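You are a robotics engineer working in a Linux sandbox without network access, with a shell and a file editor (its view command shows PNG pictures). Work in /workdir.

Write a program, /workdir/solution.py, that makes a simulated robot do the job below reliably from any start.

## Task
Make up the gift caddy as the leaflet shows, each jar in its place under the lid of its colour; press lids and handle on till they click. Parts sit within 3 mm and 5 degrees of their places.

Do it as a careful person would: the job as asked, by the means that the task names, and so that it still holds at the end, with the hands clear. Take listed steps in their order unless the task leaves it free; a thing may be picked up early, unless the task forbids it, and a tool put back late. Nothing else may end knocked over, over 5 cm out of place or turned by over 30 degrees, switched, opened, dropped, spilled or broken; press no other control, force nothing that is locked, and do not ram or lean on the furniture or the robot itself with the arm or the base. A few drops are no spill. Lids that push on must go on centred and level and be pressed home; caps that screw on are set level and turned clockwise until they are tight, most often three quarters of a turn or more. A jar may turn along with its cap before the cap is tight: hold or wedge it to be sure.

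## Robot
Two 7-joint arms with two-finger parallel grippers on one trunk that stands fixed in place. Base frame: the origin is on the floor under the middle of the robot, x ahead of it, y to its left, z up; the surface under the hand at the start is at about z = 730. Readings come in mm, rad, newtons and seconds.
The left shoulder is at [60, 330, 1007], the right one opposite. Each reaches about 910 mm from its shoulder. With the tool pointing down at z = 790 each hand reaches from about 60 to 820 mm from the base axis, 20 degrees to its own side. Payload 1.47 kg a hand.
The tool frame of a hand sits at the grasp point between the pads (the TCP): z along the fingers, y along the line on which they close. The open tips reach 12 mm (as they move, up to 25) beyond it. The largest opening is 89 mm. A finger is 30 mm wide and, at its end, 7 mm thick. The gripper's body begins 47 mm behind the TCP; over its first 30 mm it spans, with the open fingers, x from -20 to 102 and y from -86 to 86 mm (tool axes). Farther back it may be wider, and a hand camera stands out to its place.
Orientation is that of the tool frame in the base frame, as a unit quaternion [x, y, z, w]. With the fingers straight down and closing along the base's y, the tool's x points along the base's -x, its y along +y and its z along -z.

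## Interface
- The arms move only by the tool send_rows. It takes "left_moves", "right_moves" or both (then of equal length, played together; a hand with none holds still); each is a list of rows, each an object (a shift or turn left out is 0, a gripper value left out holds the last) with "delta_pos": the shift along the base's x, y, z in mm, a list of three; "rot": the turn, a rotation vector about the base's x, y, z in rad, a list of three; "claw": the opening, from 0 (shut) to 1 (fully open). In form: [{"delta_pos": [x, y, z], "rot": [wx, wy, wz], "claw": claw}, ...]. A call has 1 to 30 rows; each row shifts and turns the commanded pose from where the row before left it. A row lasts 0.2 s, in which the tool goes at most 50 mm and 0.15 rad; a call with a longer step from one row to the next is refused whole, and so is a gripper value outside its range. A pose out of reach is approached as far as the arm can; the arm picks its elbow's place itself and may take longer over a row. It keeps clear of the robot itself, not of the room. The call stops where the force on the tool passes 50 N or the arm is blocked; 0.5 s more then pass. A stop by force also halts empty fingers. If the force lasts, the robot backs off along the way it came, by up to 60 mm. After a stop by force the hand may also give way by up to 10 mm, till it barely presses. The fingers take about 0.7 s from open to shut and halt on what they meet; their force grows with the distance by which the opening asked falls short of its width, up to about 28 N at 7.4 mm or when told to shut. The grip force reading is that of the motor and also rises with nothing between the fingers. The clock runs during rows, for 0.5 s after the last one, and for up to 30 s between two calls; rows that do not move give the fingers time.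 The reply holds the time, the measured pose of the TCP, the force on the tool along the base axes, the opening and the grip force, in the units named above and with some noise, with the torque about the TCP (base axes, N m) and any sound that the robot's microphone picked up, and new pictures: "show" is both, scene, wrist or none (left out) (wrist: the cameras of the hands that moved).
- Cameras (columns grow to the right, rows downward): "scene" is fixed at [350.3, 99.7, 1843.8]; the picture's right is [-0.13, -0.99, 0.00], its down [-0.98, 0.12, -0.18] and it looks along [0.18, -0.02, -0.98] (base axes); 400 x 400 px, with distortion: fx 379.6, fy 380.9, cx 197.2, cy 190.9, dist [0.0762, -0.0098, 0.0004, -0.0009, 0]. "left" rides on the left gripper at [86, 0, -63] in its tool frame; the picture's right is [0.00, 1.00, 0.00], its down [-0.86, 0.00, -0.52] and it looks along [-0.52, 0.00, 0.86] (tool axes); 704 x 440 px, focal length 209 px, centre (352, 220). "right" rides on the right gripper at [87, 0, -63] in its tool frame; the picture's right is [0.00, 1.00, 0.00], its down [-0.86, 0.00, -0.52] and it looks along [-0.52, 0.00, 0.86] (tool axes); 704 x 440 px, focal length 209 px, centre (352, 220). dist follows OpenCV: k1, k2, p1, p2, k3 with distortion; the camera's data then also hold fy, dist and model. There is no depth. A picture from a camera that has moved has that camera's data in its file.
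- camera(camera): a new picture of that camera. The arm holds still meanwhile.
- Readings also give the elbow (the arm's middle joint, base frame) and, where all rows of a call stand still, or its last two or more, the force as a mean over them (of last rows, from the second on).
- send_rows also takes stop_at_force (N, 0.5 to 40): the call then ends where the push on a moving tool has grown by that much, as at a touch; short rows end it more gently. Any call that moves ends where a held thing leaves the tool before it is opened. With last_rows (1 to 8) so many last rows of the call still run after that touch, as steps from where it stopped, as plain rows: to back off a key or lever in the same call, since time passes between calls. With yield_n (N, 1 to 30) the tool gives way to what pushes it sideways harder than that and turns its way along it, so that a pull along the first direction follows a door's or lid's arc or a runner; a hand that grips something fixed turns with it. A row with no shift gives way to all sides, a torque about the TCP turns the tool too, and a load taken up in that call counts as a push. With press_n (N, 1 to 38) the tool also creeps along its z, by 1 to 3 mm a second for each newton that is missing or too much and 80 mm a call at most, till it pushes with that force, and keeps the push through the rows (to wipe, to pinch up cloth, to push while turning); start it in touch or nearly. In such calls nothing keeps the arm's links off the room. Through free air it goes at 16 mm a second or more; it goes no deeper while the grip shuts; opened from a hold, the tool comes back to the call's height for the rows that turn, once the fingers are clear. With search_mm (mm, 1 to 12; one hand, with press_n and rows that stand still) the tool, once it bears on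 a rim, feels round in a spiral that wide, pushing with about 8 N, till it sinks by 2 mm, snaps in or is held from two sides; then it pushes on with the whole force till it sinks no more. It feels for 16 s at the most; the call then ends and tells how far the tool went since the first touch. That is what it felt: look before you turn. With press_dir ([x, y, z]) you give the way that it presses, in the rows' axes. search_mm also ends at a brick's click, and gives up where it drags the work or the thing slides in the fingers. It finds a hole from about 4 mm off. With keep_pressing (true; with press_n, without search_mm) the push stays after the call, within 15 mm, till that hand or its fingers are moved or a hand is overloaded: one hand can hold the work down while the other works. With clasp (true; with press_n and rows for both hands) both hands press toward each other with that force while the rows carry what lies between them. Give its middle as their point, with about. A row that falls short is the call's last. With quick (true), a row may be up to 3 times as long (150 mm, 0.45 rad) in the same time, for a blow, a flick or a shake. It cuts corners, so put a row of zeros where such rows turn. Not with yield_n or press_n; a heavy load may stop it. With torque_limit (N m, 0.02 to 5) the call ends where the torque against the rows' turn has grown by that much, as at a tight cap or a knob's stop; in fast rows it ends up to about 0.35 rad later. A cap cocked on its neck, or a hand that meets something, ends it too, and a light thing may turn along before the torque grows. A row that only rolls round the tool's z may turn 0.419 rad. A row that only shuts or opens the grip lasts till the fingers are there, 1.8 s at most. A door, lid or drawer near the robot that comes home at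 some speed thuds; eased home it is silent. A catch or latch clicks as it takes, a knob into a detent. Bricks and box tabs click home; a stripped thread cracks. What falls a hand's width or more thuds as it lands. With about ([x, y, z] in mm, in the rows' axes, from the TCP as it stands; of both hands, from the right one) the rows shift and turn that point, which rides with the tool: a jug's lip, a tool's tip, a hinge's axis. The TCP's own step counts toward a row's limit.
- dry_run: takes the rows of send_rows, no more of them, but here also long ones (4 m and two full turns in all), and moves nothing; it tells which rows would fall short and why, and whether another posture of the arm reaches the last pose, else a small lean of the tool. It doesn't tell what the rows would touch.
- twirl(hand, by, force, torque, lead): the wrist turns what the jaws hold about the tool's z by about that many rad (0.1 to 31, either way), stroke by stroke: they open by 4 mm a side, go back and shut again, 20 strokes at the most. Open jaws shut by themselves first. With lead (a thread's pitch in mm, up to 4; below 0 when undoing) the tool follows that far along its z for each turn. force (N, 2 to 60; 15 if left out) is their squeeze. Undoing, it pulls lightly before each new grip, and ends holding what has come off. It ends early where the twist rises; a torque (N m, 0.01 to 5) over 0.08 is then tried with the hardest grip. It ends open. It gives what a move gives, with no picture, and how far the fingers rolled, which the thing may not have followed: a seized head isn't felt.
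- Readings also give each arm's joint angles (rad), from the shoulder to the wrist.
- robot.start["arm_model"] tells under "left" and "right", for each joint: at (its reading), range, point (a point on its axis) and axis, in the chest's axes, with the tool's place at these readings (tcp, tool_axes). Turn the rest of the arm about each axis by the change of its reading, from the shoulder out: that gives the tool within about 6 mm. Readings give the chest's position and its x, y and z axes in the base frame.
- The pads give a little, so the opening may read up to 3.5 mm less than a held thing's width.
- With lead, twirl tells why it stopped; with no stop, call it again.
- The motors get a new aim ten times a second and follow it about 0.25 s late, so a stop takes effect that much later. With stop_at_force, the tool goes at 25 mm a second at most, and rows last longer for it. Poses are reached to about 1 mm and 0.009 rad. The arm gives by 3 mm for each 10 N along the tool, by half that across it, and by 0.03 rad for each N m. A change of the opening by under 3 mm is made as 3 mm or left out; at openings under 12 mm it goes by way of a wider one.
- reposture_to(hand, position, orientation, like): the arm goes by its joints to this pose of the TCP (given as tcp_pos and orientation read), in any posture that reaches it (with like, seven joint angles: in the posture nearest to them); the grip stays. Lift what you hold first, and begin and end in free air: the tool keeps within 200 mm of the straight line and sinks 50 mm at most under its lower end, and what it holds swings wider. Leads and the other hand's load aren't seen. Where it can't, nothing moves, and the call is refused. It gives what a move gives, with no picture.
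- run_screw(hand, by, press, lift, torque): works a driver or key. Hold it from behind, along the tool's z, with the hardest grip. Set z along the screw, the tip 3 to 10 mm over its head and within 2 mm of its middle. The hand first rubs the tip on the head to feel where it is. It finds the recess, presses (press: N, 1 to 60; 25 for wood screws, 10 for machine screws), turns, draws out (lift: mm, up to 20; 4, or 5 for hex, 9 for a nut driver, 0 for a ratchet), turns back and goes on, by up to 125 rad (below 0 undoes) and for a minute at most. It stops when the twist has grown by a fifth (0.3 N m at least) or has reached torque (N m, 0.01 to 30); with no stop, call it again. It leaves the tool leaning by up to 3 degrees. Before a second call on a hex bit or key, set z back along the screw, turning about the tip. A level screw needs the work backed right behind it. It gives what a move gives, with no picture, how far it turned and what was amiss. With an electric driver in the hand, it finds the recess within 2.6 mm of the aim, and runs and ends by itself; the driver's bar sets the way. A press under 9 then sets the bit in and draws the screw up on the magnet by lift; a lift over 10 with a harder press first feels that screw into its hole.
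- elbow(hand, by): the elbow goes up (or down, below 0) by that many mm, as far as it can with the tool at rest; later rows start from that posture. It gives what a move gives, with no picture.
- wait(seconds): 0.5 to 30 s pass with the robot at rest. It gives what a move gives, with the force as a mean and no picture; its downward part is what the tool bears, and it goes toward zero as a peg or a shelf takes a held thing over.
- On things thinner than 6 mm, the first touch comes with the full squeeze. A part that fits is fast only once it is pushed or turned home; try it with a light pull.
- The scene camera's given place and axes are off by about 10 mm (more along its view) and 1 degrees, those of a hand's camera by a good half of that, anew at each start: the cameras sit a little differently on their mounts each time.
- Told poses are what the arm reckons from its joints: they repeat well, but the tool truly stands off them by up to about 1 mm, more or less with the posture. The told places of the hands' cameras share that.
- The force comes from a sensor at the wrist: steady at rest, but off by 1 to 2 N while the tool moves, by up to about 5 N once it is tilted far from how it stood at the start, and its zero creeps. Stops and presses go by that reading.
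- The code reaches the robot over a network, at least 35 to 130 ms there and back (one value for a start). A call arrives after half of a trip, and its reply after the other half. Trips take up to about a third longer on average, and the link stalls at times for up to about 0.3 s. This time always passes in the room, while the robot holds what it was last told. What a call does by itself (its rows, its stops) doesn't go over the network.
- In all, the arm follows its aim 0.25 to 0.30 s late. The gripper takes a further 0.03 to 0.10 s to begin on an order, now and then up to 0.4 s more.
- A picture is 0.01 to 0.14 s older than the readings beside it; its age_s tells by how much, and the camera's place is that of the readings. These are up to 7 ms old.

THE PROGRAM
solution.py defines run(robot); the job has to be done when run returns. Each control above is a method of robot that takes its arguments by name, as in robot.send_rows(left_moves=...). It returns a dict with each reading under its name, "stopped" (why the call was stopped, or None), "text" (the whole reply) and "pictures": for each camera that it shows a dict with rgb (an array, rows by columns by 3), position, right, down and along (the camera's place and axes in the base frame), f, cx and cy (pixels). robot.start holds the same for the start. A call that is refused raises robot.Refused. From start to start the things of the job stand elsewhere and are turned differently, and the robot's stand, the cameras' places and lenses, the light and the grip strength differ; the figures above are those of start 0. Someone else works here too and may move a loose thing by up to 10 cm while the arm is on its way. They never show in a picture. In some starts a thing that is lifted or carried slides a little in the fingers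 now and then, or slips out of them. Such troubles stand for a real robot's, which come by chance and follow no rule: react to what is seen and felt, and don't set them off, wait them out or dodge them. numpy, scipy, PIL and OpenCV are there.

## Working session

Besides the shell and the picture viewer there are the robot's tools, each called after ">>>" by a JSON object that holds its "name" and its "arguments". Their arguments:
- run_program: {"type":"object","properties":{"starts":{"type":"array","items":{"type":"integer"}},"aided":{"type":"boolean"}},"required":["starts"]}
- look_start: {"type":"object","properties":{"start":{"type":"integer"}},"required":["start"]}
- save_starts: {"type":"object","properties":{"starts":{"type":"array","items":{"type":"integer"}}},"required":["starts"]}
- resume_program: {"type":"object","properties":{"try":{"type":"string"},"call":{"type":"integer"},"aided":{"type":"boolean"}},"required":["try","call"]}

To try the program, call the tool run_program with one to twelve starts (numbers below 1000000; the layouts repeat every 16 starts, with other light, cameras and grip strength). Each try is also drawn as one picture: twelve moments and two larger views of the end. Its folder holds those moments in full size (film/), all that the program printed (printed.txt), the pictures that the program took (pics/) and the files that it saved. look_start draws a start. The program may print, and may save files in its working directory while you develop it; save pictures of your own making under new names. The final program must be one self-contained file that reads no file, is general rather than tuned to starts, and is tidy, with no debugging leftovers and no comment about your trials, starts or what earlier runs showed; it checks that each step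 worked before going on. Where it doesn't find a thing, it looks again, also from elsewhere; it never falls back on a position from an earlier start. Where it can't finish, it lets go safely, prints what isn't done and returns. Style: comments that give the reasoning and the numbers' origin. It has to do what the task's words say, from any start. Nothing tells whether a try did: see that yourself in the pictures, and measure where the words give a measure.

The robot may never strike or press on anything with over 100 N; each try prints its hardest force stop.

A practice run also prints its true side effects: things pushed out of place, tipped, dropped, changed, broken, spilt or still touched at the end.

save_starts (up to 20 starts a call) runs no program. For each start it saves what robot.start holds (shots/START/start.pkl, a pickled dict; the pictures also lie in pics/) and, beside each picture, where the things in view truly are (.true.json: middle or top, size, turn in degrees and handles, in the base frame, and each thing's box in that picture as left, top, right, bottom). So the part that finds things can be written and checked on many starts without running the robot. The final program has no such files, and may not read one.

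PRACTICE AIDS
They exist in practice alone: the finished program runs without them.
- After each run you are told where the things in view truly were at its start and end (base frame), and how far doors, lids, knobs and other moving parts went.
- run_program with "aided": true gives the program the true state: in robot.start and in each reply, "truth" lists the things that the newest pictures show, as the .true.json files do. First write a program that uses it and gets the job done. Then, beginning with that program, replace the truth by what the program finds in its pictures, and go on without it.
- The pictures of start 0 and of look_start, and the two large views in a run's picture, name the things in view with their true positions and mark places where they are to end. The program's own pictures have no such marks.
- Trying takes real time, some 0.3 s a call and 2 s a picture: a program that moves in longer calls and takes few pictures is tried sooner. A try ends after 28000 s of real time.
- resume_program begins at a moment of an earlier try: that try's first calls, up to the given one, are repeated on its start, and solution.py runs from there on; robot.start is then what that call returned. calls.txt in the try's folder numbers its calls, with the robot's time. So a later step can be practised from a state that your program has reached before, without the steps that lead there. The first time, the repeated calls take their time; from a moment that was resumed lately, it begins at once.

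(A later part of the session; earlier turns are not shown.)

```bash
cd /workdir && cat src/50_vision.py src/55_calibration.py src/60_search.py src/62_reading.py
```

```text
# ---------------------------------------------------------------- pictures and edge fitting

def lookup(image, pixels):
    """Bilinear values of an image at an array of (column, row) places."""
    flat = pixels.reshape(-1, 2).astype(np.float32)
    # remap takes a table with fewer than 32767 rows and columns.
    table = np.resize(flat, (len(flat) // 512 + 1, 512, 2))
    values = cv2.remap(image, table, None, cv2.INTER_LINEAR, borderMode=cv2.BORDER_REPLICATE)
    return values.reshape(-1, *image.shape[2:])[:len(flat)].reshape(*pixels.shape[:-1], *image.shape[2:])


class View:
    """A hand camera's picture, the camera's pose, and the parts of the hand that stand in it."""

    def __init__(self, picture, camera, blind=()):
        self.rgb, self.camera, self.blind = picture["rgb"], camera, list(blind)
        self.focal = picture["f"]
        # The told centre counts from the picture's corner, array indices from the first pixel's middle.
        self.centre = np.array([picture["cx"], picture["cy"]]) - 0.5
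        self.smooth = cv2.GaussianBlur(self.rgb.astype(np.float32), (0, 0), 0.6)

    @property
    def eye(self):
        return self.camera[:3, 3]

    def project(self, points):
        local = (points - self.eye) @ self.camera[:3, :3]
        return self.centre + self.focal * local[..., :2] / np.maximum(local[..., 2:], 1e-3)

    def rays(self, pixels):
        """Unit rays through pixels, in the camera's own axes."""
        return unit(np.c_[(pixels - self.centre) / self.focal, np.ones(len(pixels))])

    def shows(self, points, others=()):
        pixels = self.project(points)
        seen = ((pixels > 3) & (pixels < np.array(self.rgb.shape[1::-1]) - 4)).all(axis=1)
        for solids, grow in ((self.blind, 1.5), (others, -0.4)):
            for solid in solids:
                seen[seen] = ~solid.hides(self.eye, points[seen], grow)
        return seen

    def clear(self):
        """1 at each pixel that the hand leaves free, else 0."""
        rows, columns = self.rgb.shape[:2]
        pixels = np.mgrid[2:rows:4, 2:columns:4][::-1].reshape(2, -1).T
        free = self.shows(carry(self.camera, 400 * self.rays(pixels))).reshape(rows // 4, -1)
        return cv2.resize(cv2.erode(free.astype(np.float32), None), (columns, rows))

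    def outline(self, edges, T):
        """Where the rows of an edge table lie for this view (base frame), and their directions."""
        points, ways, radii = carry(T, edges[:, :3]), edges[:, 3:6] @ T[:3, :3].T, edges[:, 6:]
        across = np.cross(ways, points - self.eye)
        sight = 1 - (radii / np.linalg.norm(across, axis=1, keepdims=True)) ** 2
        # A rod that is seen end-on has no outline along it; such rows get no direction.
        return points + radii * unit(across) / np.sqrt(np.maximum(sight, 0.1)), ways * (sight > 0.1)


def nudge(freedom, amounts):
    """A small change of pose along the named freedoms (mm, degrees)."""
    change = dict.fromkeys(("x", "y", "z", "roll", "pitch", "yaw"), 0.0)
    change.update(zip(freedom, amounts))
    values = np.array(list(change.values()))
    return pose(values[:3], Rotation.from_rotvec(np.radians(values[3:])).as_matrix())


PROFILE_STEP = 0.5      # pixels
FAINT_EDGE = 0.035      # change of colour per pixel, as a share of the brightness, that counts half


def edge_profiles(shape, T, views, freedom, others, width):
    """For each visible edge point: how strong an edge the picture shows at each offset across
    it, and how many pixels it moves that way per unit of each freedom."""
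    offsets = np.arange(-width, width + 0.1, PROFILE_STEP)
    solids = [solid.placed(T) for solid in shape.opaque] + list(others)
    strengths, slopes = [np.zeros((0, len(offsets) - 2))], [np.zeros((0, len(freedom)))]
    for view in views:
        points, ways = view.outline(shape.edges, T)
        along = view.project(points + ways) - view.project(points)
        # An edge seen nearly end-on covers too few pixels to count.
        seen = view.shows(points, solids) & (np.linalg.norm(along, axis=1) > 0.2)
        if not seen.any():
            continue
        pixels, along = view.project(points[seen]), unit(along[seen])
        normals = along[:, ::-1] * (1, -1)
        across = pixels[:, None] + offsets[:, None] * normals[:, None]
        colours = sum(lookup(view.smooth, across + step * along[:, None]) for step in (-1, 0, 1)) / 3
        change = np.linalg.norm(colours[:, 2:] - colours[:, :-2], axis=2) / (2 * PROFILE_STEP)
        strengths.append(change / (np.linalg.norm(colours, axis=2).mean(axis=1, keepdims=True) + 60))
        moved = [view.project(view.outline(shape.edges[seen], T @ nudge(freedom, step))[0])
                 for step in 0.1 * np.eye(len(freedom))]
        slopes.append(np.array([((m - pixels) * normals).sum(axis=1) / 0.1 for m in moved]).T)
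    return np.vstack(strengths), np.vstack(slopes)


def best_on_grid(strengths, slopes, spans):
    """The change of pose, each freedom within its span, that lays the most points on edges."""
    pace = np.sqrt((slopes ** 2).mean(axis=0)) + 1e-6
    # Steps of about 0.8 pixels, but no more than some 10000 trials in all.
    most = int(10000 ** (1 / len(spans))) // 2
    counts = np.clip(np.ceil(spans * pace / 0.8), 1, most).astype(int)
    trials = np.array(list(itertools.product(*[np.linspace(-s, s, 2 * n + 1) for s, n in zip(spans, counts)])))
    thin = slice(None, None, len(slopes) // 500 + 1)
    scores = strengths[thin] / (strengths[thin] + FAINT_EDGE)
    columns = np.rint(trials @ slopes[thin].T / PROFILE_STEP).astype(int) + scores.shape[1] // 2
    total = scores[np.arange(len(scores)), np.clip(columns, 0, scores.shape[1] - 1)].mean(axis=1)
    # Of two equally good poses take the one nearer the guess.
    return trials[np.argmax(total - 0.01 * ((trials / spans) ** 2).sum(axis=1))]


def nearest_peaks(strengths):
    """Offset (pixels) and trust (0 to 1) of the edge that lies nearest the middle of each profile."""
    left, mid, right = strengths[:, :-2], strengths[:, 1:-1], strengths[:, 2:]
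    offsets = (np.arange(mid.shape[1]) - mid.shape[1] // 2) * PROFILE_STEP
    trust = (mid >= left) * (mid > right) * mid ** 2 / (mid ** 2 + FAINT_EDGE ** 2)
    pick = np.arange(len(mid)), np.argmax(trust / (1 + offsets ** 2), axis=1)
    summit = (right - left) / (2 * (2 * mid - left - right) + 1e-9) * PROFILE_STEP
    return np.where(trust[pick] > 0, offsets[pick[1]] + summit[pick], 0), trust[pick]


def fit(shape, T, views, spans, others=()):
    """Lays a shape's edges on the pictures' edges. spans tells, by freedom in the shape's own
    frame, how far the pose may be off. Gives the pose and its support: the share of the edges
    in view that the pictures bear out, 0 if too little is in view."""
    freedom, spans = list(spans), np.array(list(spans.values()), float)
    strengths, slopes = edge_profiles(shape, T, views, freedom, others, 2)
    if len(slopes) < 12:
        return T, 0.0
    width = min(40, int(np.percentile(np.abs(slopes) @ spans, 90)) + 2)
    amounts = best_on_grid(*edge_profiles(shape, T, views, freedom, others, width), spans)
    for tolerance in (1.0, 0.7, 0.5, 0.5):
        strengths, slopes = edge_profiles(shape, T @ nudge(freedom, amounts), views, freedom, others, 3)
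        if len(slopes) < 12:
            return T, 0.0
        offsets, trust = nearest_peaks(strengths)
        weights = trust / (1 + (offsets / tolerance) ** 2) ** 2
        # A freedom that the pictures hardly show stays near the guess.
        hold = 4 / spans ** 2
        normal = slopes.T @ (slopes * weights[:, None]) + np.diag(hold)
        amounts = amounts + np.linalg.solve(normal, slopes.T @ (weights * offsets) - hold * amounts)
    return T @ nudge(freedom, amounts), float(np.mean(trust * (np.abs(offsets) < 0.8)))


# ---------------------------------------------------------------- finding the camera's true mount

def matched_rays(views):
    """Features that two views share: both views' numbers and the ray in each (camera axes)."""
    sift = cv2.SIFT_create(contrastThreshold=0.02, enable_precise_upscale=True)
    found = []
    for view in views:
        keys, codes = sift.detectAndCompute(cv2.cvtColor(view.rgb, cv2.COLOR_RGB2GRAY), None)
        pixels = np.array([key.pt for key in keys])
        found.append((pixels, np.sqrt(codes / codes.sum(axis=1, keepdims=True))))
    rows = []
    for i, j in itertools.combinations(range(len(views)), 2):
        pairs = cv2.BFMatcher().knnMatch(found[i][1], found[j][1], k=2)
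        clear = [(a.queryIdx, a.trainIdx) for a, b in pairs if a.distance < 0.75 * b.distance]
        first, second = np.array(clear, int).reshape(-1, 2).T
        u, v = found[i][0][first], found[j][0][second]
        # What stays at its place in the picture is part of the hand.
        rows.append(np.c_[np.tile((i, j), (len(u), 1)), views[i].rays(u), views[j].rays(v)][
            np.linalg.norm(u - v, axis=1) > 4])
    return np.vstack(rows)


def crossings(cameras, matches):
    """Where each match's two rays pass each other, and the angle (rad) by which they miss."""
    A, B = cameras[matches[:, 0].astype(int)], cameras[matches[:, 1].astype(int)]
    a = np.einsum("nij,nj->ni", A[:, :3, :3], matches[:, 2:5])
    b = np.einsum("nij,nj->ni", B[:, :3, :3], matches[:, 5:8])
    base, normal = B[:, :3, 3] - A[:, :3, 3], np.cross(a, b)
    square = (normal ** 2).sum(axis=1) + 1e-12
    s, t = ((np.cross(base, ray) * normal).sum(axis=1) / square for ray in (b, a))
    miss = (unit(normal) * base).sum(axis=1) / np.hypot(s, t)
    return A[:, :3, 3] + s[:, None] * a, np.where((s > 60) & (t > 60), miss, 1.0)


def calibrate(pictures, tools, mount):
    """The camera's pose in the tool frame, from pictures taken at the given tool poses with the
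    fingers wide open, starting from the told mount. Also gives points of the room, triangulated.

    The room's features, seen from several sides, fix how the camera is turned but only roughly
    where it sits; the fingers, whose size is known, then fix the place to a few tenths of a mm."""
    views = [View(picture, tool @ mount) for picture, tool in zip(pictures, tools)]
    matches = matched_rays(views)
    points, miss = crossings(np.array([view.camera for view in views]), matches)
    matches = matches[(np.abs(miss) < 0.06) & (np.abs(points[:, 2] - TABLE - 150) < 220)]
    # Of all pictures' median only the hand is left sharp.
    median = dict(pictures[0], rgb=np.median([picture["rgb"] for picture in pictures], axis=0))

    def poses(x):
        changes = x.reshape(-1, 6)
        turns = Rotation.from_rotvec(np.radians(changes[:, 3:])).as_matrix()
        own, *slack = [pose(change[:3], turn) for change, turn in zip(changes, turns)]
        return mount @ own, np.array([tool @ play @ mount @ own for tool, play in zip(tools, slack)])

    def misfit(x, softness, spread):
        pixels = crossings(poses(x)[1], matches)[1] * views[0].focal / softness
        return np.r_[np.sign(pixels) * np.sqrt(np.log1p(pixels ** 2)) * softness / 0.3, x / spread]

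    # Each told tool pose may be off by some 0.5 mm and 0.1 degrees of its own.
    play = np.tile([0.5] * 3 + [0.1] * 3, len(tools))
    x = np.zeros(6 + len(play))
    for softness, place_spread, span in ((8, 15, 0), (3, 15, 0), (1, 15, 7), (0.5, 0.1, 2), (0.5, 0.1, 1)):
        spread = np.r_[[place_spread] * 3, [1.0] * 3, play]
        x = least_squares(misfit, x, args=(softness, spread), x_scale=spread, max_nfev=12).x
        if span:
            mount, x[:6] = poses(x)[0], 0
            off = fit(FINGER_OUTLINE, pose(), [View(median, mount)], dict(x=span, y=span, z=span))[0]
            mount = shifted(mount, -off[:3, 3])
    points, miss = crossings(poses(x)[1], matches)
    return mount, points[np.abs(miss) * views[0].focal < 0.7]


# ---------------------------------------------------------------- searching the table

class Plan:
    """A part of the table as if seen from straight above. Each view is laid onto a level plane;
    only the edges that truly lie at that plane's height fall on each other in all of them."""

    CELL = 2.0

    def __init__(self, views, low, high):
        self.views, self.corner = views, np.array(low, float)
        self.size = tuple(int(n) for n in (np.array(high) - low) / self.CELL)
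        self.places = np.dstack(np.meshgrid(*[np.arange(n) for n in self.size])) * self.CELL + self.corner
        self.edges = functools.cache(self.edges)

    def laid(self, view, z):
        """The view's colours on the plane, and how sharply it sees each cell (0: not at all)."""
        lens = np.array([[view.focal, 0, view.centre[0]], [0, view.focal, view.centre[1]], [0, 0, 1]])
        cells = np.array([[self.CELL, 0, self.corner[0]], [0, self.CELL, self.corner[1]], [0, 0, z], [0, 0, 1]])
        warp = lens @ inverse(view.camera)[:3] @ cells
        colours, clear = (cv2.warpPerspective(image, warp, self.size, flags=cv2.INTER_LINEAR | cv2.WARP_INVERSE_MAP)
                          for image in (view.smooth, view.clear))
        height, aside = view.eye[2] - z, self.places - view.eye[:2]
        ahead = aside @ view.camera[:2, 2] > height * view.camera[2, 2]
        # The solid angle under which the camera sees a cell, scaled to 1 for 300 mm straight below.
        angle = 300 ** 2 * max(height, 0) / ((aside ** 2).sum(axis=2) + height ** 2) ** 1.5
        return colours, (clear * ahead * angle).astype(np.float32)

    def edges(self, z):
        """For each cell a complex number: its size tells how clear an edge lies there at this
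        height, its angle is twice the edge's direction, so that dark and light sides count alike."""
        total, weights = 0, 0.05
        for view in self.views:
            colours, weight = self.laid(view, z)
            dx, dy = (cv2.Sobel(colours, -1, *order, scale=1 / 8) for order in ((1, 0), (0, 1)))
            doubled = ((dy - 1j * dx) ** 2).sum(axis=2)
            strength = np.sqrt(np.abs(doubled)) / (np.linalg.norm(colours, axis=2) + 60)
            total = total + weight * doubled / (np.abs(doubled) + 1e-6) * strength / (strength + FAINT_EDGE)
            weights = weights + weight
        return total / weights

    def places_for(self, shape, base, levels, yaws, count):
        """The likeliest poses of a shape that stands at height base, judged by its level edges
        at the given heights above that."""
        padded = [fft.next_fast_len(n + 80) for n in self.size[::-1]]
        fields = [fft.fft2(self.edges(base + level), padded) for level in levels]
        rows = [shape.edges[(np.abs(shape.edges[:, 2] - level) < 1) & (np.abs(shape.edges[:, 5]) < 0.1)]
                for level in levels]
        scores = []
        for yaw in yaws:
            spectrum = 0
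            for field, edges in zip(fields, rows):
                ways = (edges[:, 3] + 1j * edges[:, 4]) * np.exp(1j * np.radians(yaw))
                points = (edges[:, 0] + 1j * edges[:, 1]) * np.exp(1j * np.radians(yaw)) + 1j * ways * edges[:, 6]
                stencil = np.zeros(padded, np.complex64)
                cells = [np.rint(part / self.CELL).astype(int) for part in (points.imag, points.real)]
                np.add.at(stencil, tuple(cells), ways ** 2 / len(ways) / len(levels))
                spectrum = spectrum + field * np.conj(fft.fft2(stencil))
            scores.append(fft.ifft2(spectrum).real[:self.size[1], :self.size[0]].astype(np.float32))
        best, turn = np.max(scores, axis=0), np.argmax(scores, axis=0)
        peaks = np.argwhere((best == cv2.dilate(best, np.ones((13, 13)))) & (best > 0.03))
        peaks = sorted(map(tuple, peaks), key=lambda cell: -best[cell])[:count]
        return [standing(*self.places[cell], base, yaws[turn[cell]]) for cell in peaks]


# ---------------------------------------------------------------- reading the pictures

# Hue of each colour in degrees (red 0, green 120), with the table taken as white.
HUES = dict(red=1, orange=23, yellow=50, green=124, blue=-140, pink=-28)


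def white_of(view):
    """The colour of the table in this view; most of it is bare."""
    spots = np.array(list(itertools.product(range(330, 850, 20), range(-450, 450, 20), [TABLE])))
    return np.median(lookup(view.smooth, view.project(spots[view.shows(spots)])), axis=0)


def tint(colours):
    """Colours as complex numbers: the angle is the hue, the size the saturation."""
    return colours @ np.exp(2j * np.pi / 3 * np.arange(3)) / (colours.max(axis=-1) + 1e-6)


def tint_at(points, views, solids):
    """The prevailing tint of those points that the views show."""
    tints = np.concatenate([tint(lookup(view.smooth, view.project(points)) / white_of(view))[view.shows(points, solids)]
                            for view in views])
    return np.median(tints.real) + 1j * np.median(tints.imag) if len(tints) else 0j


def hue_error(found, colour):
    return abs(wrapped(np.degrees(np.angle(found)) - HUES[colour]))


def pocket_sign(T, views):
    """Above 0 if the caddy at T has its pocket on its -x side, where it breaks the even look of
    the wall's foot (by 30 % and more; shadows alone make 10 %). 0 if that side is not in view."""
    spots = carry(T, list(itertools.product((-79, -82.5, -85), (-80, -60, 60, 80, -25, -8, 8, 25), [20])))
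    changes = []
    for view in views:
        if view.shows(spots, CADDY.at(T)).all():
            beside, pocket = lookup(view.smooth, view.project(spots)).reshape(3, 2, 4, 3).mean(axis=2).swapaxes(0, 1)
            changes.append(np.linalg.norm(pocket - beside) / np.linalg.norm(beside) - 0.2)
    return np.median(changes) if changes else 0.0


def print_sign(T, views):
    """Above 0 if the card at T has its print on its -y face, whose brightness then varies by
    over 10 %. 0 if that face is not in view."""
    spots = carry(T, list(itertools.product(range(-28, 29, 2), [-2], range(22, 62, 2))))
    greys = [lookup(view.smooth, view.project(spots)).sum(axis=1) for view in views
             if unit(T[:3, 3] - view.eye) @ T[:3, 1] > 0.25 and view.shows(spots).all()]
    return np.median([grey.std() / grey.mean() - 0.07 for grey in greys]) if greys else 0.0


def either_way(T, sign, views):
    """T, or T turned half round, whichever the sign speaks for."""
    return max(T, T @ standing(0, 0, 0, 180), key=lambda turned: sign(turned, views))


def find_leaflet(points, views, near):
    """The leaflet's pose: the steep plane that holds most of the room's points around `near`."""
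    points = points[(points[:, 2] > TABLE + 35) & (np.linalg.norm(points[:, :2] - near[:2], axis=1) < 380)]
    a, b, c = points[np.random.default_rng(0).integers(len(points), size=(3, 400))]
    normals = unit(np.cross(b - a, c - a))
    close = np.abs(normals @ points.T - (normals * a).sum(axis=1, keepdims=True)) < 4
    steep = np.linalg.norm(normals[:, :2], axis=1) > 0.7
    points = points[close[np.argmax(close.sum(axis=1) * steep)]]
    middle = points.mean(axis=0)
    back = np.linalg.svd(points - middle, full_matrices=False)[2][2]
    back = back * np.sign(back[0])
    across = unit(np.cross(back, UP))
    rising = np.cross(across, back)
    foot = middle - rising * (middle[2] - TABLE) / rising[2]
    foot = foot + across * np.mean(np.percentile((points - foot) @ across, (2, 98)))
    return fit(LEAFLET, pose(foot, np.c_[across, back, rising]), views, dict(x=70))[0]


def find_wall(plan):
    """The wall, which stands just beyond the long straight edge of the table on the left."""
    along_x = plan.edges(TABLE).real.mean(axis=1) * (plan.places[:, 0, 1] > 400)
    edge = plan.places[np.argmax(along_x), 0, 1] if along_x.max() > 0.25 else plan.places[-1, 0, 1]
    return box((-500, 1500), (edge + 18, edge + 300), (0, 2000))


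class Clutter:
    """Whatever else lies on the table: the places where no view sees the bare top though no known
    thing hides it. It serves as a solid of a finger's length in height."""

    T, reach, TOP = pose(), np.inf, TABLE + 45

    def __init__(self, plan, known):
        bare = np.zeros(plan.size[::-1], bool)
        for view in plan.views:
            colours, weight = plan.laid(view, TABLE)
            colours = colours / white_of(view)
            bare |= (weight > 0.05) & (np.abs(tint(colours)) < 0.15) & (colours.max(axis=2) > 0.4)
        spots = np.c_[plan.places[~bare], np.full((~bare).sum(), TABLE + 2)]
        hidden = ~np.any([view.shows(spots, known) for view in plan.views], axis=0)
        bare[~bare] = hidden | (np.min([solid.distance(spots) for solid in known], axis=0) < 8)
        bare = cv2.morphologyEx(bare.astype(np.uint8), cv2.MORPH_CLOSE, np.ones((3, 3)))
        self.corner, self.room = plan.corner, cv2.distanceTransform(bare, cv2.DIST_L2, 5) * plan.CELL

    def distance(self, points):
        return np.hypot(lookup(self.room, (points[:, :2] - self.corner) / Plan.CELL), np.maximum(points[:, 2] - self.TOP, 0))
```

```bash
cd /workdir && cat src/65_things.py src/70_arm.py src/75_table.py src/80_planning.py
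```

```text
# ---------------------------------------------------------------- kinds of things

@dataclasses.dataclass
class Kind:
    shape: Shape
    levels: tuple               # heights of the level edges by which it is searched for
    width: float                # between the pads
    gaps: tuple = ()            # the opening to come with, and the one to let go with
    grasps: list = ()           # the tool's poses in its frame
    turns: list = (pose(),)     # the turns that leave it the same
    leans: list = (pose(),)     # how it may give way when it is gripped
    half: float = 0.0           # of a flat part: half its length
    painted: np.ndarray = None  # of a jar or lid: points that show its colour

    @property
    def is_round(self):
        return len(self.turns) > 2


ANY_WAY = [standing(0, 0, 0, yaw) for yaw in range(-180, 180, 15)]
ROUND_TILTS = (-16, -8, 0, 8, 15, 22, 30, 38, 46)
BOTH_WAYS = [pose(), standing(0, 0, 0, 180)]


def pinches(offsets, level, tilts, width, yaws=(0,)):
    return [pinch(x, level, yaw, tilt, width) for x in offsets for tilt in tilts for yaw in yaws]


# The fingers lean to reach far. On a jar they stay 2 mm above the caddy's rim, on a lid 2 mm above
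# the table. A short divider is taken beside its middle, where the long one will cross it; the card
# near an end, so that the finger behind it finds room between two lids.
JARS = Kind(JAR, (JAR_HEIGHT, *BAND), 54, (78, 64), pinches([0], RIM - FLOOR + 2, ROUND_TILTS, 54),
            ANY_WAY, painted=circle(JAR_RADIUS + 0.3, np.mean(BAND))[:, :3])
LIDS = Kind(LID, (12.8,), 58, (80, 68), pinches([0], 2, ROUND_TILTS, 58),
            ANY_WAY, painted=circle(15, LID_HEIGHT)[:, :3])
LONG = Kind(LONG_DIVIDER, (40,), 4, (28, 20), pinches((0, -58, 58), 20, (0, 12, 24, 36, 46), 4), BOTH_WAYS, half=105)
SHORT = Kind(SHORT_DIVIDER, (40,), 4, (28, 20), pinches((-26, 26), 20, (0, 12, 24, 36), 4), BOTH_WAYS, half=69)
CARDS = Kind(CARD, (68,), 3, (24, 13), pinches((-28, 28), 58, (0,), 3, (0, 180)),
             leans=[swung(X, lean, 63 * UP) for lean in (0, -6, -10, -13, 6, 10, 13)], half=35)
HANDLES = Kind(HANDLE, (BAR,), 16, (50, 40), pinches((0, -25), BAR - 20, (0, 15, 30, 45, 55, 65, 72), 16), BOTH_WAYS, half=123)
CADDIES = Kind(CADDY, (RIM,), 6, (30, 26), [standing(0, 0, 0, yaw) @ pose(109 * Y) @ grasp for yaw in (0, 180)
                                            for grasp in pinches((-34, 34), 18, (-8, 0, 8), 6, (0, 180))], half=134)


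class Thing:
    """A part of the kit. It stands by itself, or rides with a parent: a hand, the caddy, a jar."""

    def __init__(self, name, kind, seat=None, colour=None):
        self.name, self.kind, self.seat, self.colour = name, kind, seat, colour
        self.parent, self.local, self.doubted = None, None, False

    @property
    def pose(self):
        return self.parent.pose @ self.local if self.parent else self.local

    def put(self, T, parent=None):
        self.parent, self.local = parent, inverse(parent.pose) @ T if parent else T

    def solids(self):
        return self.kind.shape.at(self.pose)


# ---------------------------------------------------------------- one arm

class Trouble(Exception):
    """A step did not work out."""


class Arm:
    """Moves one arm and keeps its latest readings. Every move starts from the measured pose, so
    what a stop or a sagging load did to the commanded pose never adds up."""

    FARTHEST, NEAREST = 637.0, 215.0     # shoulder to wrist, with some bend left in the elbow

    def __init__(self, robot, side):
        self.robot, self.side, self.sign = robot, side, 1 if side == "left" else -1
        self.linkage = Linkage(robot.start, side)
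        self.rest = pose((350, self.sign * 320, 980), tool_axes(0, 10))
        self.rest_joints = next(self.linkage.postures(self.rest))
        self.load, self.sounds = None, []
        self.read(robot.start)
        self.idle_force = self.force
        told = robot.start["pictures"][side]
        axes = Rotation.from_matrix(np.c_[told["right"], told["down"], told["along"]]).as_matrix()
        self.mount = inverse(self.pose) @ pose(told["position"], axes)

    def read(self, reply):
        own = {key[len(self.side) + 1:]: value for key, value in reply.items() if key.startswith(self.side + "_")}
        self.pose = pose(own["tcp_pos"], Rotation.from_quat(own["orientation"]).as_matrix())
        self.force, self.joints = np.array(own["force"]), np.array(own["joint angles"])
        self.opening, self.stopped = own["opening"], reply["stopped"]
        self.sounds.append(reply.get("heard") or "")

    def send(self, rows, **options):
        for first in range(0, len(rows), 30):
            reply = self.robot.send_rows(**{self.side + "_moves": rows[first:first + 30]}, **options)
            self.read(reply)
            if self.stopped:
                break
        return reply

    def move(self, *goals, step=35.0, guard=None):
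        """Goes straight from pose to pose, `step` mm a row; with a guard (N) only until it feels
        that much. Tells whether it went the whole way."""
        rows = []
        for A, B in zip((self.pose, *goals), goals):
            count = steps_between(A, B, step)
            rows += [dict(delta_pos=list((B - A)[:3, 3] / count), rot=list(turn_between(A, B) / count))] * count
        self.send(rows, **({"stop_at_force": guard} if guard else {}))
        return not self.stopped

    def swing(self, goal, joints):
        """Goes by the joints, which also puts the elbow in its place."""
        try:
            self.read(self.robot.reposture_to(hand=self.side, position=list(goal[:3, 3]), like=list(joints),
                                              orientation=list(Rotation.from_matrix(goal[:3, :3]).as_quat())))
        except self.robot.Refused as refusal:
            raise Trouble(f"the {self.side} arm can't get there ({refusal})")

    def grip(self, opening):
        if abs(opening - self.opening) > 1.5:
            self.send([dict(claw=min(1.0, opening / WIDE_OPEN))])

    def press(self, most, deepest):
        """Pushes straight down until it hears a click (True), or feels `most` N or has sunk by
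        `deepest` mm (False), and eases off again.

        The arm gives about 1 mm for each newton, mostly at its shoulder. So the push is made as a
        turn about the shoulder, and what still pulls sideways is taken out from step to step;
        otherwise the hand would drag the work along."""
        anchor, lever = self.pose, self.pose[:3, 3] - self.linkage.shoulder
        turn = 3.5 * np.cross(UP, lever) / (lever[:2] @ lever[:2])
        total = np.r_[-(self.force - self.idle_force)[2] * UP, 0, 0, 0]
        self.sounds.clear()
        while "snap" not in "".join(self.sounds) and total[2] > -2 * most - deepest:
            push, off = self.force - self.idle_force, (anchor - self.pose)[:3, 3]
            if push[2] > most or off[2] > deepest:
                break
            shift = np.cross(turn, lever) + (0.7 * off + 0.12 * push) * (1, 1, 0)
            self.send([dict(delta_pos=list(shift), rot=list(turn))])
            total += np.r_[shift, turn]
            dbg("   press", self.force - self.idle_force, (self.pose - anchor)[:3, 3], self.sounds[-1])
        self.send([dict(delta_pos=list(-total[:3] / 4), rot=list(-total[3:] / 4))] * 4)
        return "snap" in "".join(self.sounds)

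    def picture(self):
        # A picture is up to 0.14 s older than its readings, so the hand first comes to rest.
        reply = self.send([dict(delta_pos=[0, 0, 0])] * 2, show="wrist")
        self.idle_force = self.force
        return reply["pictures"][self.side]

    def view(self, picture, tool, hidden_by=()):
        own = [solid.placed(tool) for solid in fingers(self.opening) + HAND_BODY[:1]]
        return View(picture, tool @ self.mount, own + list(hidden_by))

    def reaches(self, T, spare=0):
        return self.NEAREST + spare < self.linkage.stretch(T) < self.FARTHEST - spare

    def bearing(self, place):
        """The direction (degrees) from the shoulder to a place."""
        out = place - self.linkage.shoulder
        return np.degrees(np.arctan2(out[1], out[0]))

    def links(self, joints):
        """The arm from shoulder to hand as rows of point and radius; the elbow's housing, which
        stands out along its axis, comes last."""
        T, points, axes = self.linkage.forward(joints)
        corners = [points[1], points[3], points[4], points[5], points[6], T[:3, 3] - 190 * T[:3, 2]]
        rows = [(*(a + share * (b - a)), 60) for a, b in zip(corners, corners[1:]) for share in np.linspace(0, 1, 6)]
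        return np.array(rows + [(*(points[3] + 72 * axes[3]), 75)])

    def hand(self, T=None):
        return [solid.placed(self.pose if T is None else T) for solid in fingers(self.opening) + HAND_BODY + [HAND_CAMERA]]

    def solids(self, at_rest=False):
        T, joints = (self.rest, self.rest_joints) if at_rest else (self.pose, self.joints)
        axis = self.links(joints)[:-1, :3].reshape(-1, 6, 3)
        return self.hand(T) + [tube(60, link[0], link[-1]) for link in axis if np.linalg.norm(link[-1] - link[0]) > 1]

    def skin(self):
        """The hand with what it holds, in the tool frame."""
        held = [carry(self.load.local, self.load.kind.shape.skin)] if self.load else []
        return np.vstack([hand_skin(round(self.opening))] + held)


# ---------------------------------------------------------------- what stands where

# The leaflet's plan of the jars, back row first and from left to right, in the caddy's frame.
CELLS = dict(red=(36, 72), yellow=(36, 0), green=(36, -72), pink=(-36, 72), blue=(-36, 0), orange=(-36, -72))
LID_HOME = 60.0         # a closed lid's underside above the jar's
POCKET_FLOOR, POCKET_TOP = 4.0, 20.0
CARD_FALL = 8.0         # the card slides the last mm by itself, where the lids leave no room for a finger
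HANDLE_HOME = 10.0

# Where the left camera goes to see the table (place, yaw, tilt, roll); the right one mirrors it.
# The turns about all three axes are what reveals the camera's mount.
SURVEY = [((560, 250, 1090), 0, 30, 0), ((700, 260, 1060), 0, 48, 0), ((620, 100, 1070), -45, 25, 15),
          ((520, 120, 1050), -90, 10, 0), ((560, 330, 1050), 55, 15, -15), ((480, 200, 1080), -20, 38, -18),
          ((600, 60, 1020), -10, 5, 0)]

SURE = 0.4              # a fit's support from which on the thing counts as seen


def search(plan, shape, base, levels, yaws, count):
    """The likeliest poses of a shape, each fitted to the views, with its support; best first."""
    spans = dict(x=5, y=5, yaw=3) if len(yaws) > 1 else dict(x=5, y=5)
    found = [fit(shape, T, plan.views, spans) for T in plan.places_for(shape, base, levels, yaws, count)]
    return sorted(found, key=lambda pair: -pair[1])


class Table:
    """The arms, the kit and all that is in their way."""

    def __init__(self, robot):
        self.arms = [Arm(robot, "left"), Arm(robot, "right")]
        self.caddy = Thing("caddy", CADDIES)
        self.dividers = [Thing("long divider", LONG, standing(0, 0, FLOOR, 90)),
                         Thing("first short divider", SHORT, standing(0, 36, FLOOR)),
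                         Thing("second short divider", SHORT, standing(0, -36, FLOOR))]
        self.jars = [Thing(f"{colour} jar", JARS, standing(*cell, FLOOR), colour) for colour, cell in CELLS.items()]
        self.lids = [Thing(f"{jar.colour} lid", LIDS, raised(jar.seat, LID_HOME), jar.colour) for jar in self.jars]
        self.card = Thing("card", CARDS, standing(-78.5, 0, POCKET_FLOOR + CARD_FALL, -90))
        self.handle = Thing("handle", HANDLES, standing(0, 0, HANDLE_HOME, 90))
        self.parts = [*self.dividers, *self.jars, *self.lids, self.card, self.handle]
        self.fixtures, self.ground = [], []

    def other(self, arm):
        return self.arms[arm is self.arms[0]]

    def solids(self, *but):
        """All that is known to stand there, but for some things and whatever rides with them."""
        things = [thing for thing in [self.caddy] + self.parts
                  if thing.local is not None and thing not in but and thing.parent not in but]
        return self.fixtures + [solid for thing in things for solid in thing.solids()]

    def obstacles(self, arm, *but, other_rests=False):
        return self.solids(arm, *but) + self.other(arm).solids(other_rests) + self.ground

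    def look(self, arm):
        return arm.view(arm.picture(), arm.pose, self.other(arm).hand())

    def survey(self):
        """Finds the cameras' mounts and everything on the table; if need be, from more places."""
        views, points = [], []
        # The left elbow may begin right next to the wall; that way it only draws away from it.
        left = self.arms[0]
        T, joints = left.linkage.leaned(left.joints, 12)
        if joints is not None:
            left.swing(T, joints)
        for arm in self.arms[::-1]:
            arm.swing(arm.rest, arm.rest_joints)
            arm.grip(WIDE_OPEN)
        for offset in ((0, 0, 0), (-70, -30, -20)):
            for arm in self.arms:
                pictures, tools = [], []
                for place, yaw, tilt, roll in SURVEY:
                    axes = tool_axes(arm.sign * yaw, tilt, arm.sign * roll)
                    T = pose(np.add(place, offset) * (1, arm.sign, 1) - axes @ CAMERA_AT, axes)
                    arm.swing(T, next(arm.linkage.postures(T)))
                    pictures.append(arm.picture())
                    tools.append(arm.pose)
                arm.swing(arm.rest, arm.rest_joints)
                arm.mount, seen = calibrate(pictures, tools, arm.mount)
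                points.append(seen)
                views += [arm.view(picture, tool) for picture, tool in zip(pictures, tools)]
            plan = Plan(views, (270, -620), (1010, 720))
            missing = self.identify(plan)
            if not missing:
                self.fixtures += LEAFLET.at(find_leaflet(np.vstack(points), views, self.caddy.pose[:3, 3]))
                self.add_wall(find_wall(plan))
                self.ground = [Clutter(plan, self.solids()), box((200, 1200), (-1500, 1500), (TABLE - 40, TABLE))]
                return
        raise Trouble("can't find the " + ", ".join(missing))

    def add_wall(self, wall):
        self.fixtures.append(wall)
        for arm in self.arms:
            arm.linkage.leftmost = wall.T[1, 3] - wall.half[1] - 170

    def identify(self, plan):
        """Finds the kit in a plan of the whole table, and tells what is missing."""
        views, base, missing = plan.views, TABLE + STAND_FLOOR, []

        def best(name, shape, *how):
            T, support = (search(plan, shape, *how) or [(pose(), 0)])[0]
            dbg(name, T[:3, 3], round(yaw_of(T), 1), round(support, 2))
            if support < SURE + 0.05:
                missing.append(name)
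            return T

        self.caddy.put(either_way(best("caddy", CADDY, TABLE, (RIM,), range(0, 180, 3), 3), pocket_sign, views))
        # A flat part alone looks like any straight edge, so each is searched for with its stand.
        filled = sum((shape.moved(slot) for shape, slot in RACK_SLOTS), RACK)
        rack = best("dividers", filled, base, (40, -2), range(0, 360, 3), 3)
        for divider, (shape, slot) in zip(self.dividers, RACK_SLOTS):
            divider.put(fit(shape, rack @ slot, views, dict(x=8, y=2, yaw=1))[0])
        card = best("card", CARD + CARD_STAND, base, (68, 14.5, -4), range(0, 180, 6), 12)
        self.card.put(either_way(card, print_sign, views))
        self.handle.put(best("handle", HANDLE + HANDLE_STAND, base, (BAR, 35.5, -2), range(0, 180, 3), 3))
        self.fixtures = RACK.at(rack) + CARD_STAND.at(card) + HANDLE_STAND.at(self.handle.pose)
        for things in (self.jars, self.lids):
            kind = things[0].kind
            found = [T for T, support in search(plan, kind.shape, TABLE, kind.levels, (0,), 12) if support > SURE]
            tints = [tint_at(carry(T, kind.painted), views, kind.shape.at(T)) for T in found]
            errors = np.array([[hue_error(tint, thing.colour) + 90 * (abs(tint) < 0.15) for tint in tints]
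                               for thing in things])
            named = {i: j for i, j in zip(*linear_sum_assignment(errors)) if errors[i, j] < 20}
            for i, thing in enumerate(things):
                if i in named:
                    thing.put(found[named[i]])
                else:
                    missing.append(thing.name)
            dbg([(thing.colour, *thing.pose[:2, 3].round().astype(int).tolist()) for thing in things if thing.local is not None])
        return missing

    def fitted(self, thing, views, spans, frame=None):
        """A thing's pose as new views show it, and its support. The spans count in the thing's own
        frame unless another is given."""
        frame = thing.pose if frame is None else frame
        local = inverse(frame) @ thing.pose
        T, support = fit(thing.kind.shape.moved(local), frame, views, spans, self.solids(thing) + self.riders(thing))
        return T @ local, support

    def refit(self, thing, views, spans, frame=None):
        """Corrects a thing's pose from new views, and tells whether they bear it out."""
        T, support = self.fitted(thing, views, spans, frame)
        dbg(f"  fit {thing.name}: {support:.2f}", (T - thing.pose)[:3, 3], np.degrees(turn_between(thing.pose, T)), truth=(thing, T))
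        # Faint edges, such as a clear jar's from above, will do if they are just where expected.
        seen = support > SURE or (support > 0.6 * SURE and np.linalg.norm((T - thing.pose)[:3, 3]) < 2)
        if seen:
            thing.put(T, thing.parent)
        return seen

    def riders(self, thing):
        return [solid for part in self.parts if part.parent is thing for solid in part.solids()]


# ---------------------------------------------------------------- planning

RISE = 45.0     # things are reached and left by at least this much of straight way up


def strain(arm, T, opening, obstacles, spare):
    """How awkward it is for the hand to come straight down to T; infinite if it can't, with some
    mm and degrees to spare."""
    twist = abs(wrapped(yaw_of(T) - arm.bearing(T[:3, 3])))
    lean = np.degrees(np.arccos(min(1, -T[2, 2])))
    # The last joint turns by 172 degrees either way; a leaning hand's camera meets the arm sooner.
    if twist + spare > (168 if lean < 10 else 133) or not (arm.reaches(T, spare) and arm.reaches(raised(T, RISE), spare)):
        return np.inf
    gap = 12.0
    for height in (0, 15, RISE):
        gap = clearance(carry(raised(T, height), hand_skin(opening)), obstacles, gap)
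        if gap < 0.1 + spare / 3:
            return np.inf
    return 14 / gap + twist / 45 + lean / 12 + max(0, arm.linkage.stretch(raised(T, RISE)) - 590) / 10


def easiest(arm, poses, grasp, opening, obstacles, spare=3):
    """Those of a thing's poses at which the hand can hold it by this grasp, with their strain."""
    rated = [(strain(arm, T @ grasp, opening, obstacles, spare), T) for T in poses]
    return sorted((pair for pair in rated if pair[0] < np.inf), key=lambda pair: pair[0])


def drawn_in(arm, T, by=0):
    """T, drawn toward the table's front middle by some mm, or as far as the arm's reach demands."""
    inward = unit(np.r_[300 - T[0, 3], -T[1, 3], 0])
    return shifted(T, inward * max(by, 1.3 * (arm.linkage.stretch(T) + 2 - arm.FARTHEST)))


def straight(arm, joints, *poses):
    """The joints every 25 mm on a straight way from pose to pose; None if the arm can't follow."""
    way = [joints]
    for A, B in zip(poses, poses[1:]):
        for share in np.linspace(0, 1, steps_between(A, B, 25) + 1)[1:]:
            way.append(arm.linkage.follow(way[-1], between(A, B, share)))
            if way[-1] is None:
                return None
    return way


def route(arm, joints, start, goal, skin, obstacles, by_joints):
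    """The lowest clear way from start to goal that goes up, across and down: the poses up to where
    it crosses, the pose and the joints at which it has crossed, and the poses from there on.
    An empty hand crosses by the joints, with more room since that way is less exactly known."""
    margin = 22 if by_joints else 9

    def gap(way):
        return min(clearance(carry(arm.linkage.forward(q)[0], skin), obstacles) for q in way)

    def room(way):
        return min(clearance(arm.links(q), obstacles) for q in way)

    for inset, rise in itertools.product((0, 60), (0, 15, 30, 50, 75, 100, 130, 165, 200, 240)):
        level = min(start[2, 3], goal[2, 3]) + rise
        up, down = ([raised(T, min(RISE, height)), drawn_in(arm, raised(T, height), inset)]
                    for T in (start, goal) for height in [max(0, level - T[2, 3])])
        if min(clearance(carry(T, skin), obstacles) for T in (up[1], down[1])) < margin:
            continue
        lifting = straight(arm, joints, start, up[0])
        rising = lifting and straight(arm, lifting[-1], *up)
        if not rising:
            continue
        if by_joints:
            choices = (list(np.linspace(rising[-1], end, int(np.abs(end - rising[-1]).max() / 0.04) + 2))
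                         for end in arm.linkage.postures(down[1]))
        else:
            choices = [straight(arm, rising[-1], up[1], down[1])]
        for crossing in choices:
            sinking = crossing and gap(crossing) > margin - 2 and straight(arm, crossing[-1], down[1], down[0])
            if (sinking and straight(arm, sinking[-1], down[0], goal) and gap(rising[1:] + sinking) > 0
                    and room(lifting + rising + crossing + sinking) > min(0, room([joints]) - 2)):
                return up, (down[1], crossing[-1]), [down[0], goal]
    return None


def outlook(target, bearing, slope, distance):
    """The tool's pose from which its camera sees the target along a bearing, at `slope` degrees
    from straight down. The target then shows in the upper half of the picture, clear of the fingers."""
    ray, axes = tool_axes(bearing, slope)[:, 2], tool_axes(bearing, slope + 8)
    return pose(target - distance * ray - axes @ CAMERA_AT, axes)
```

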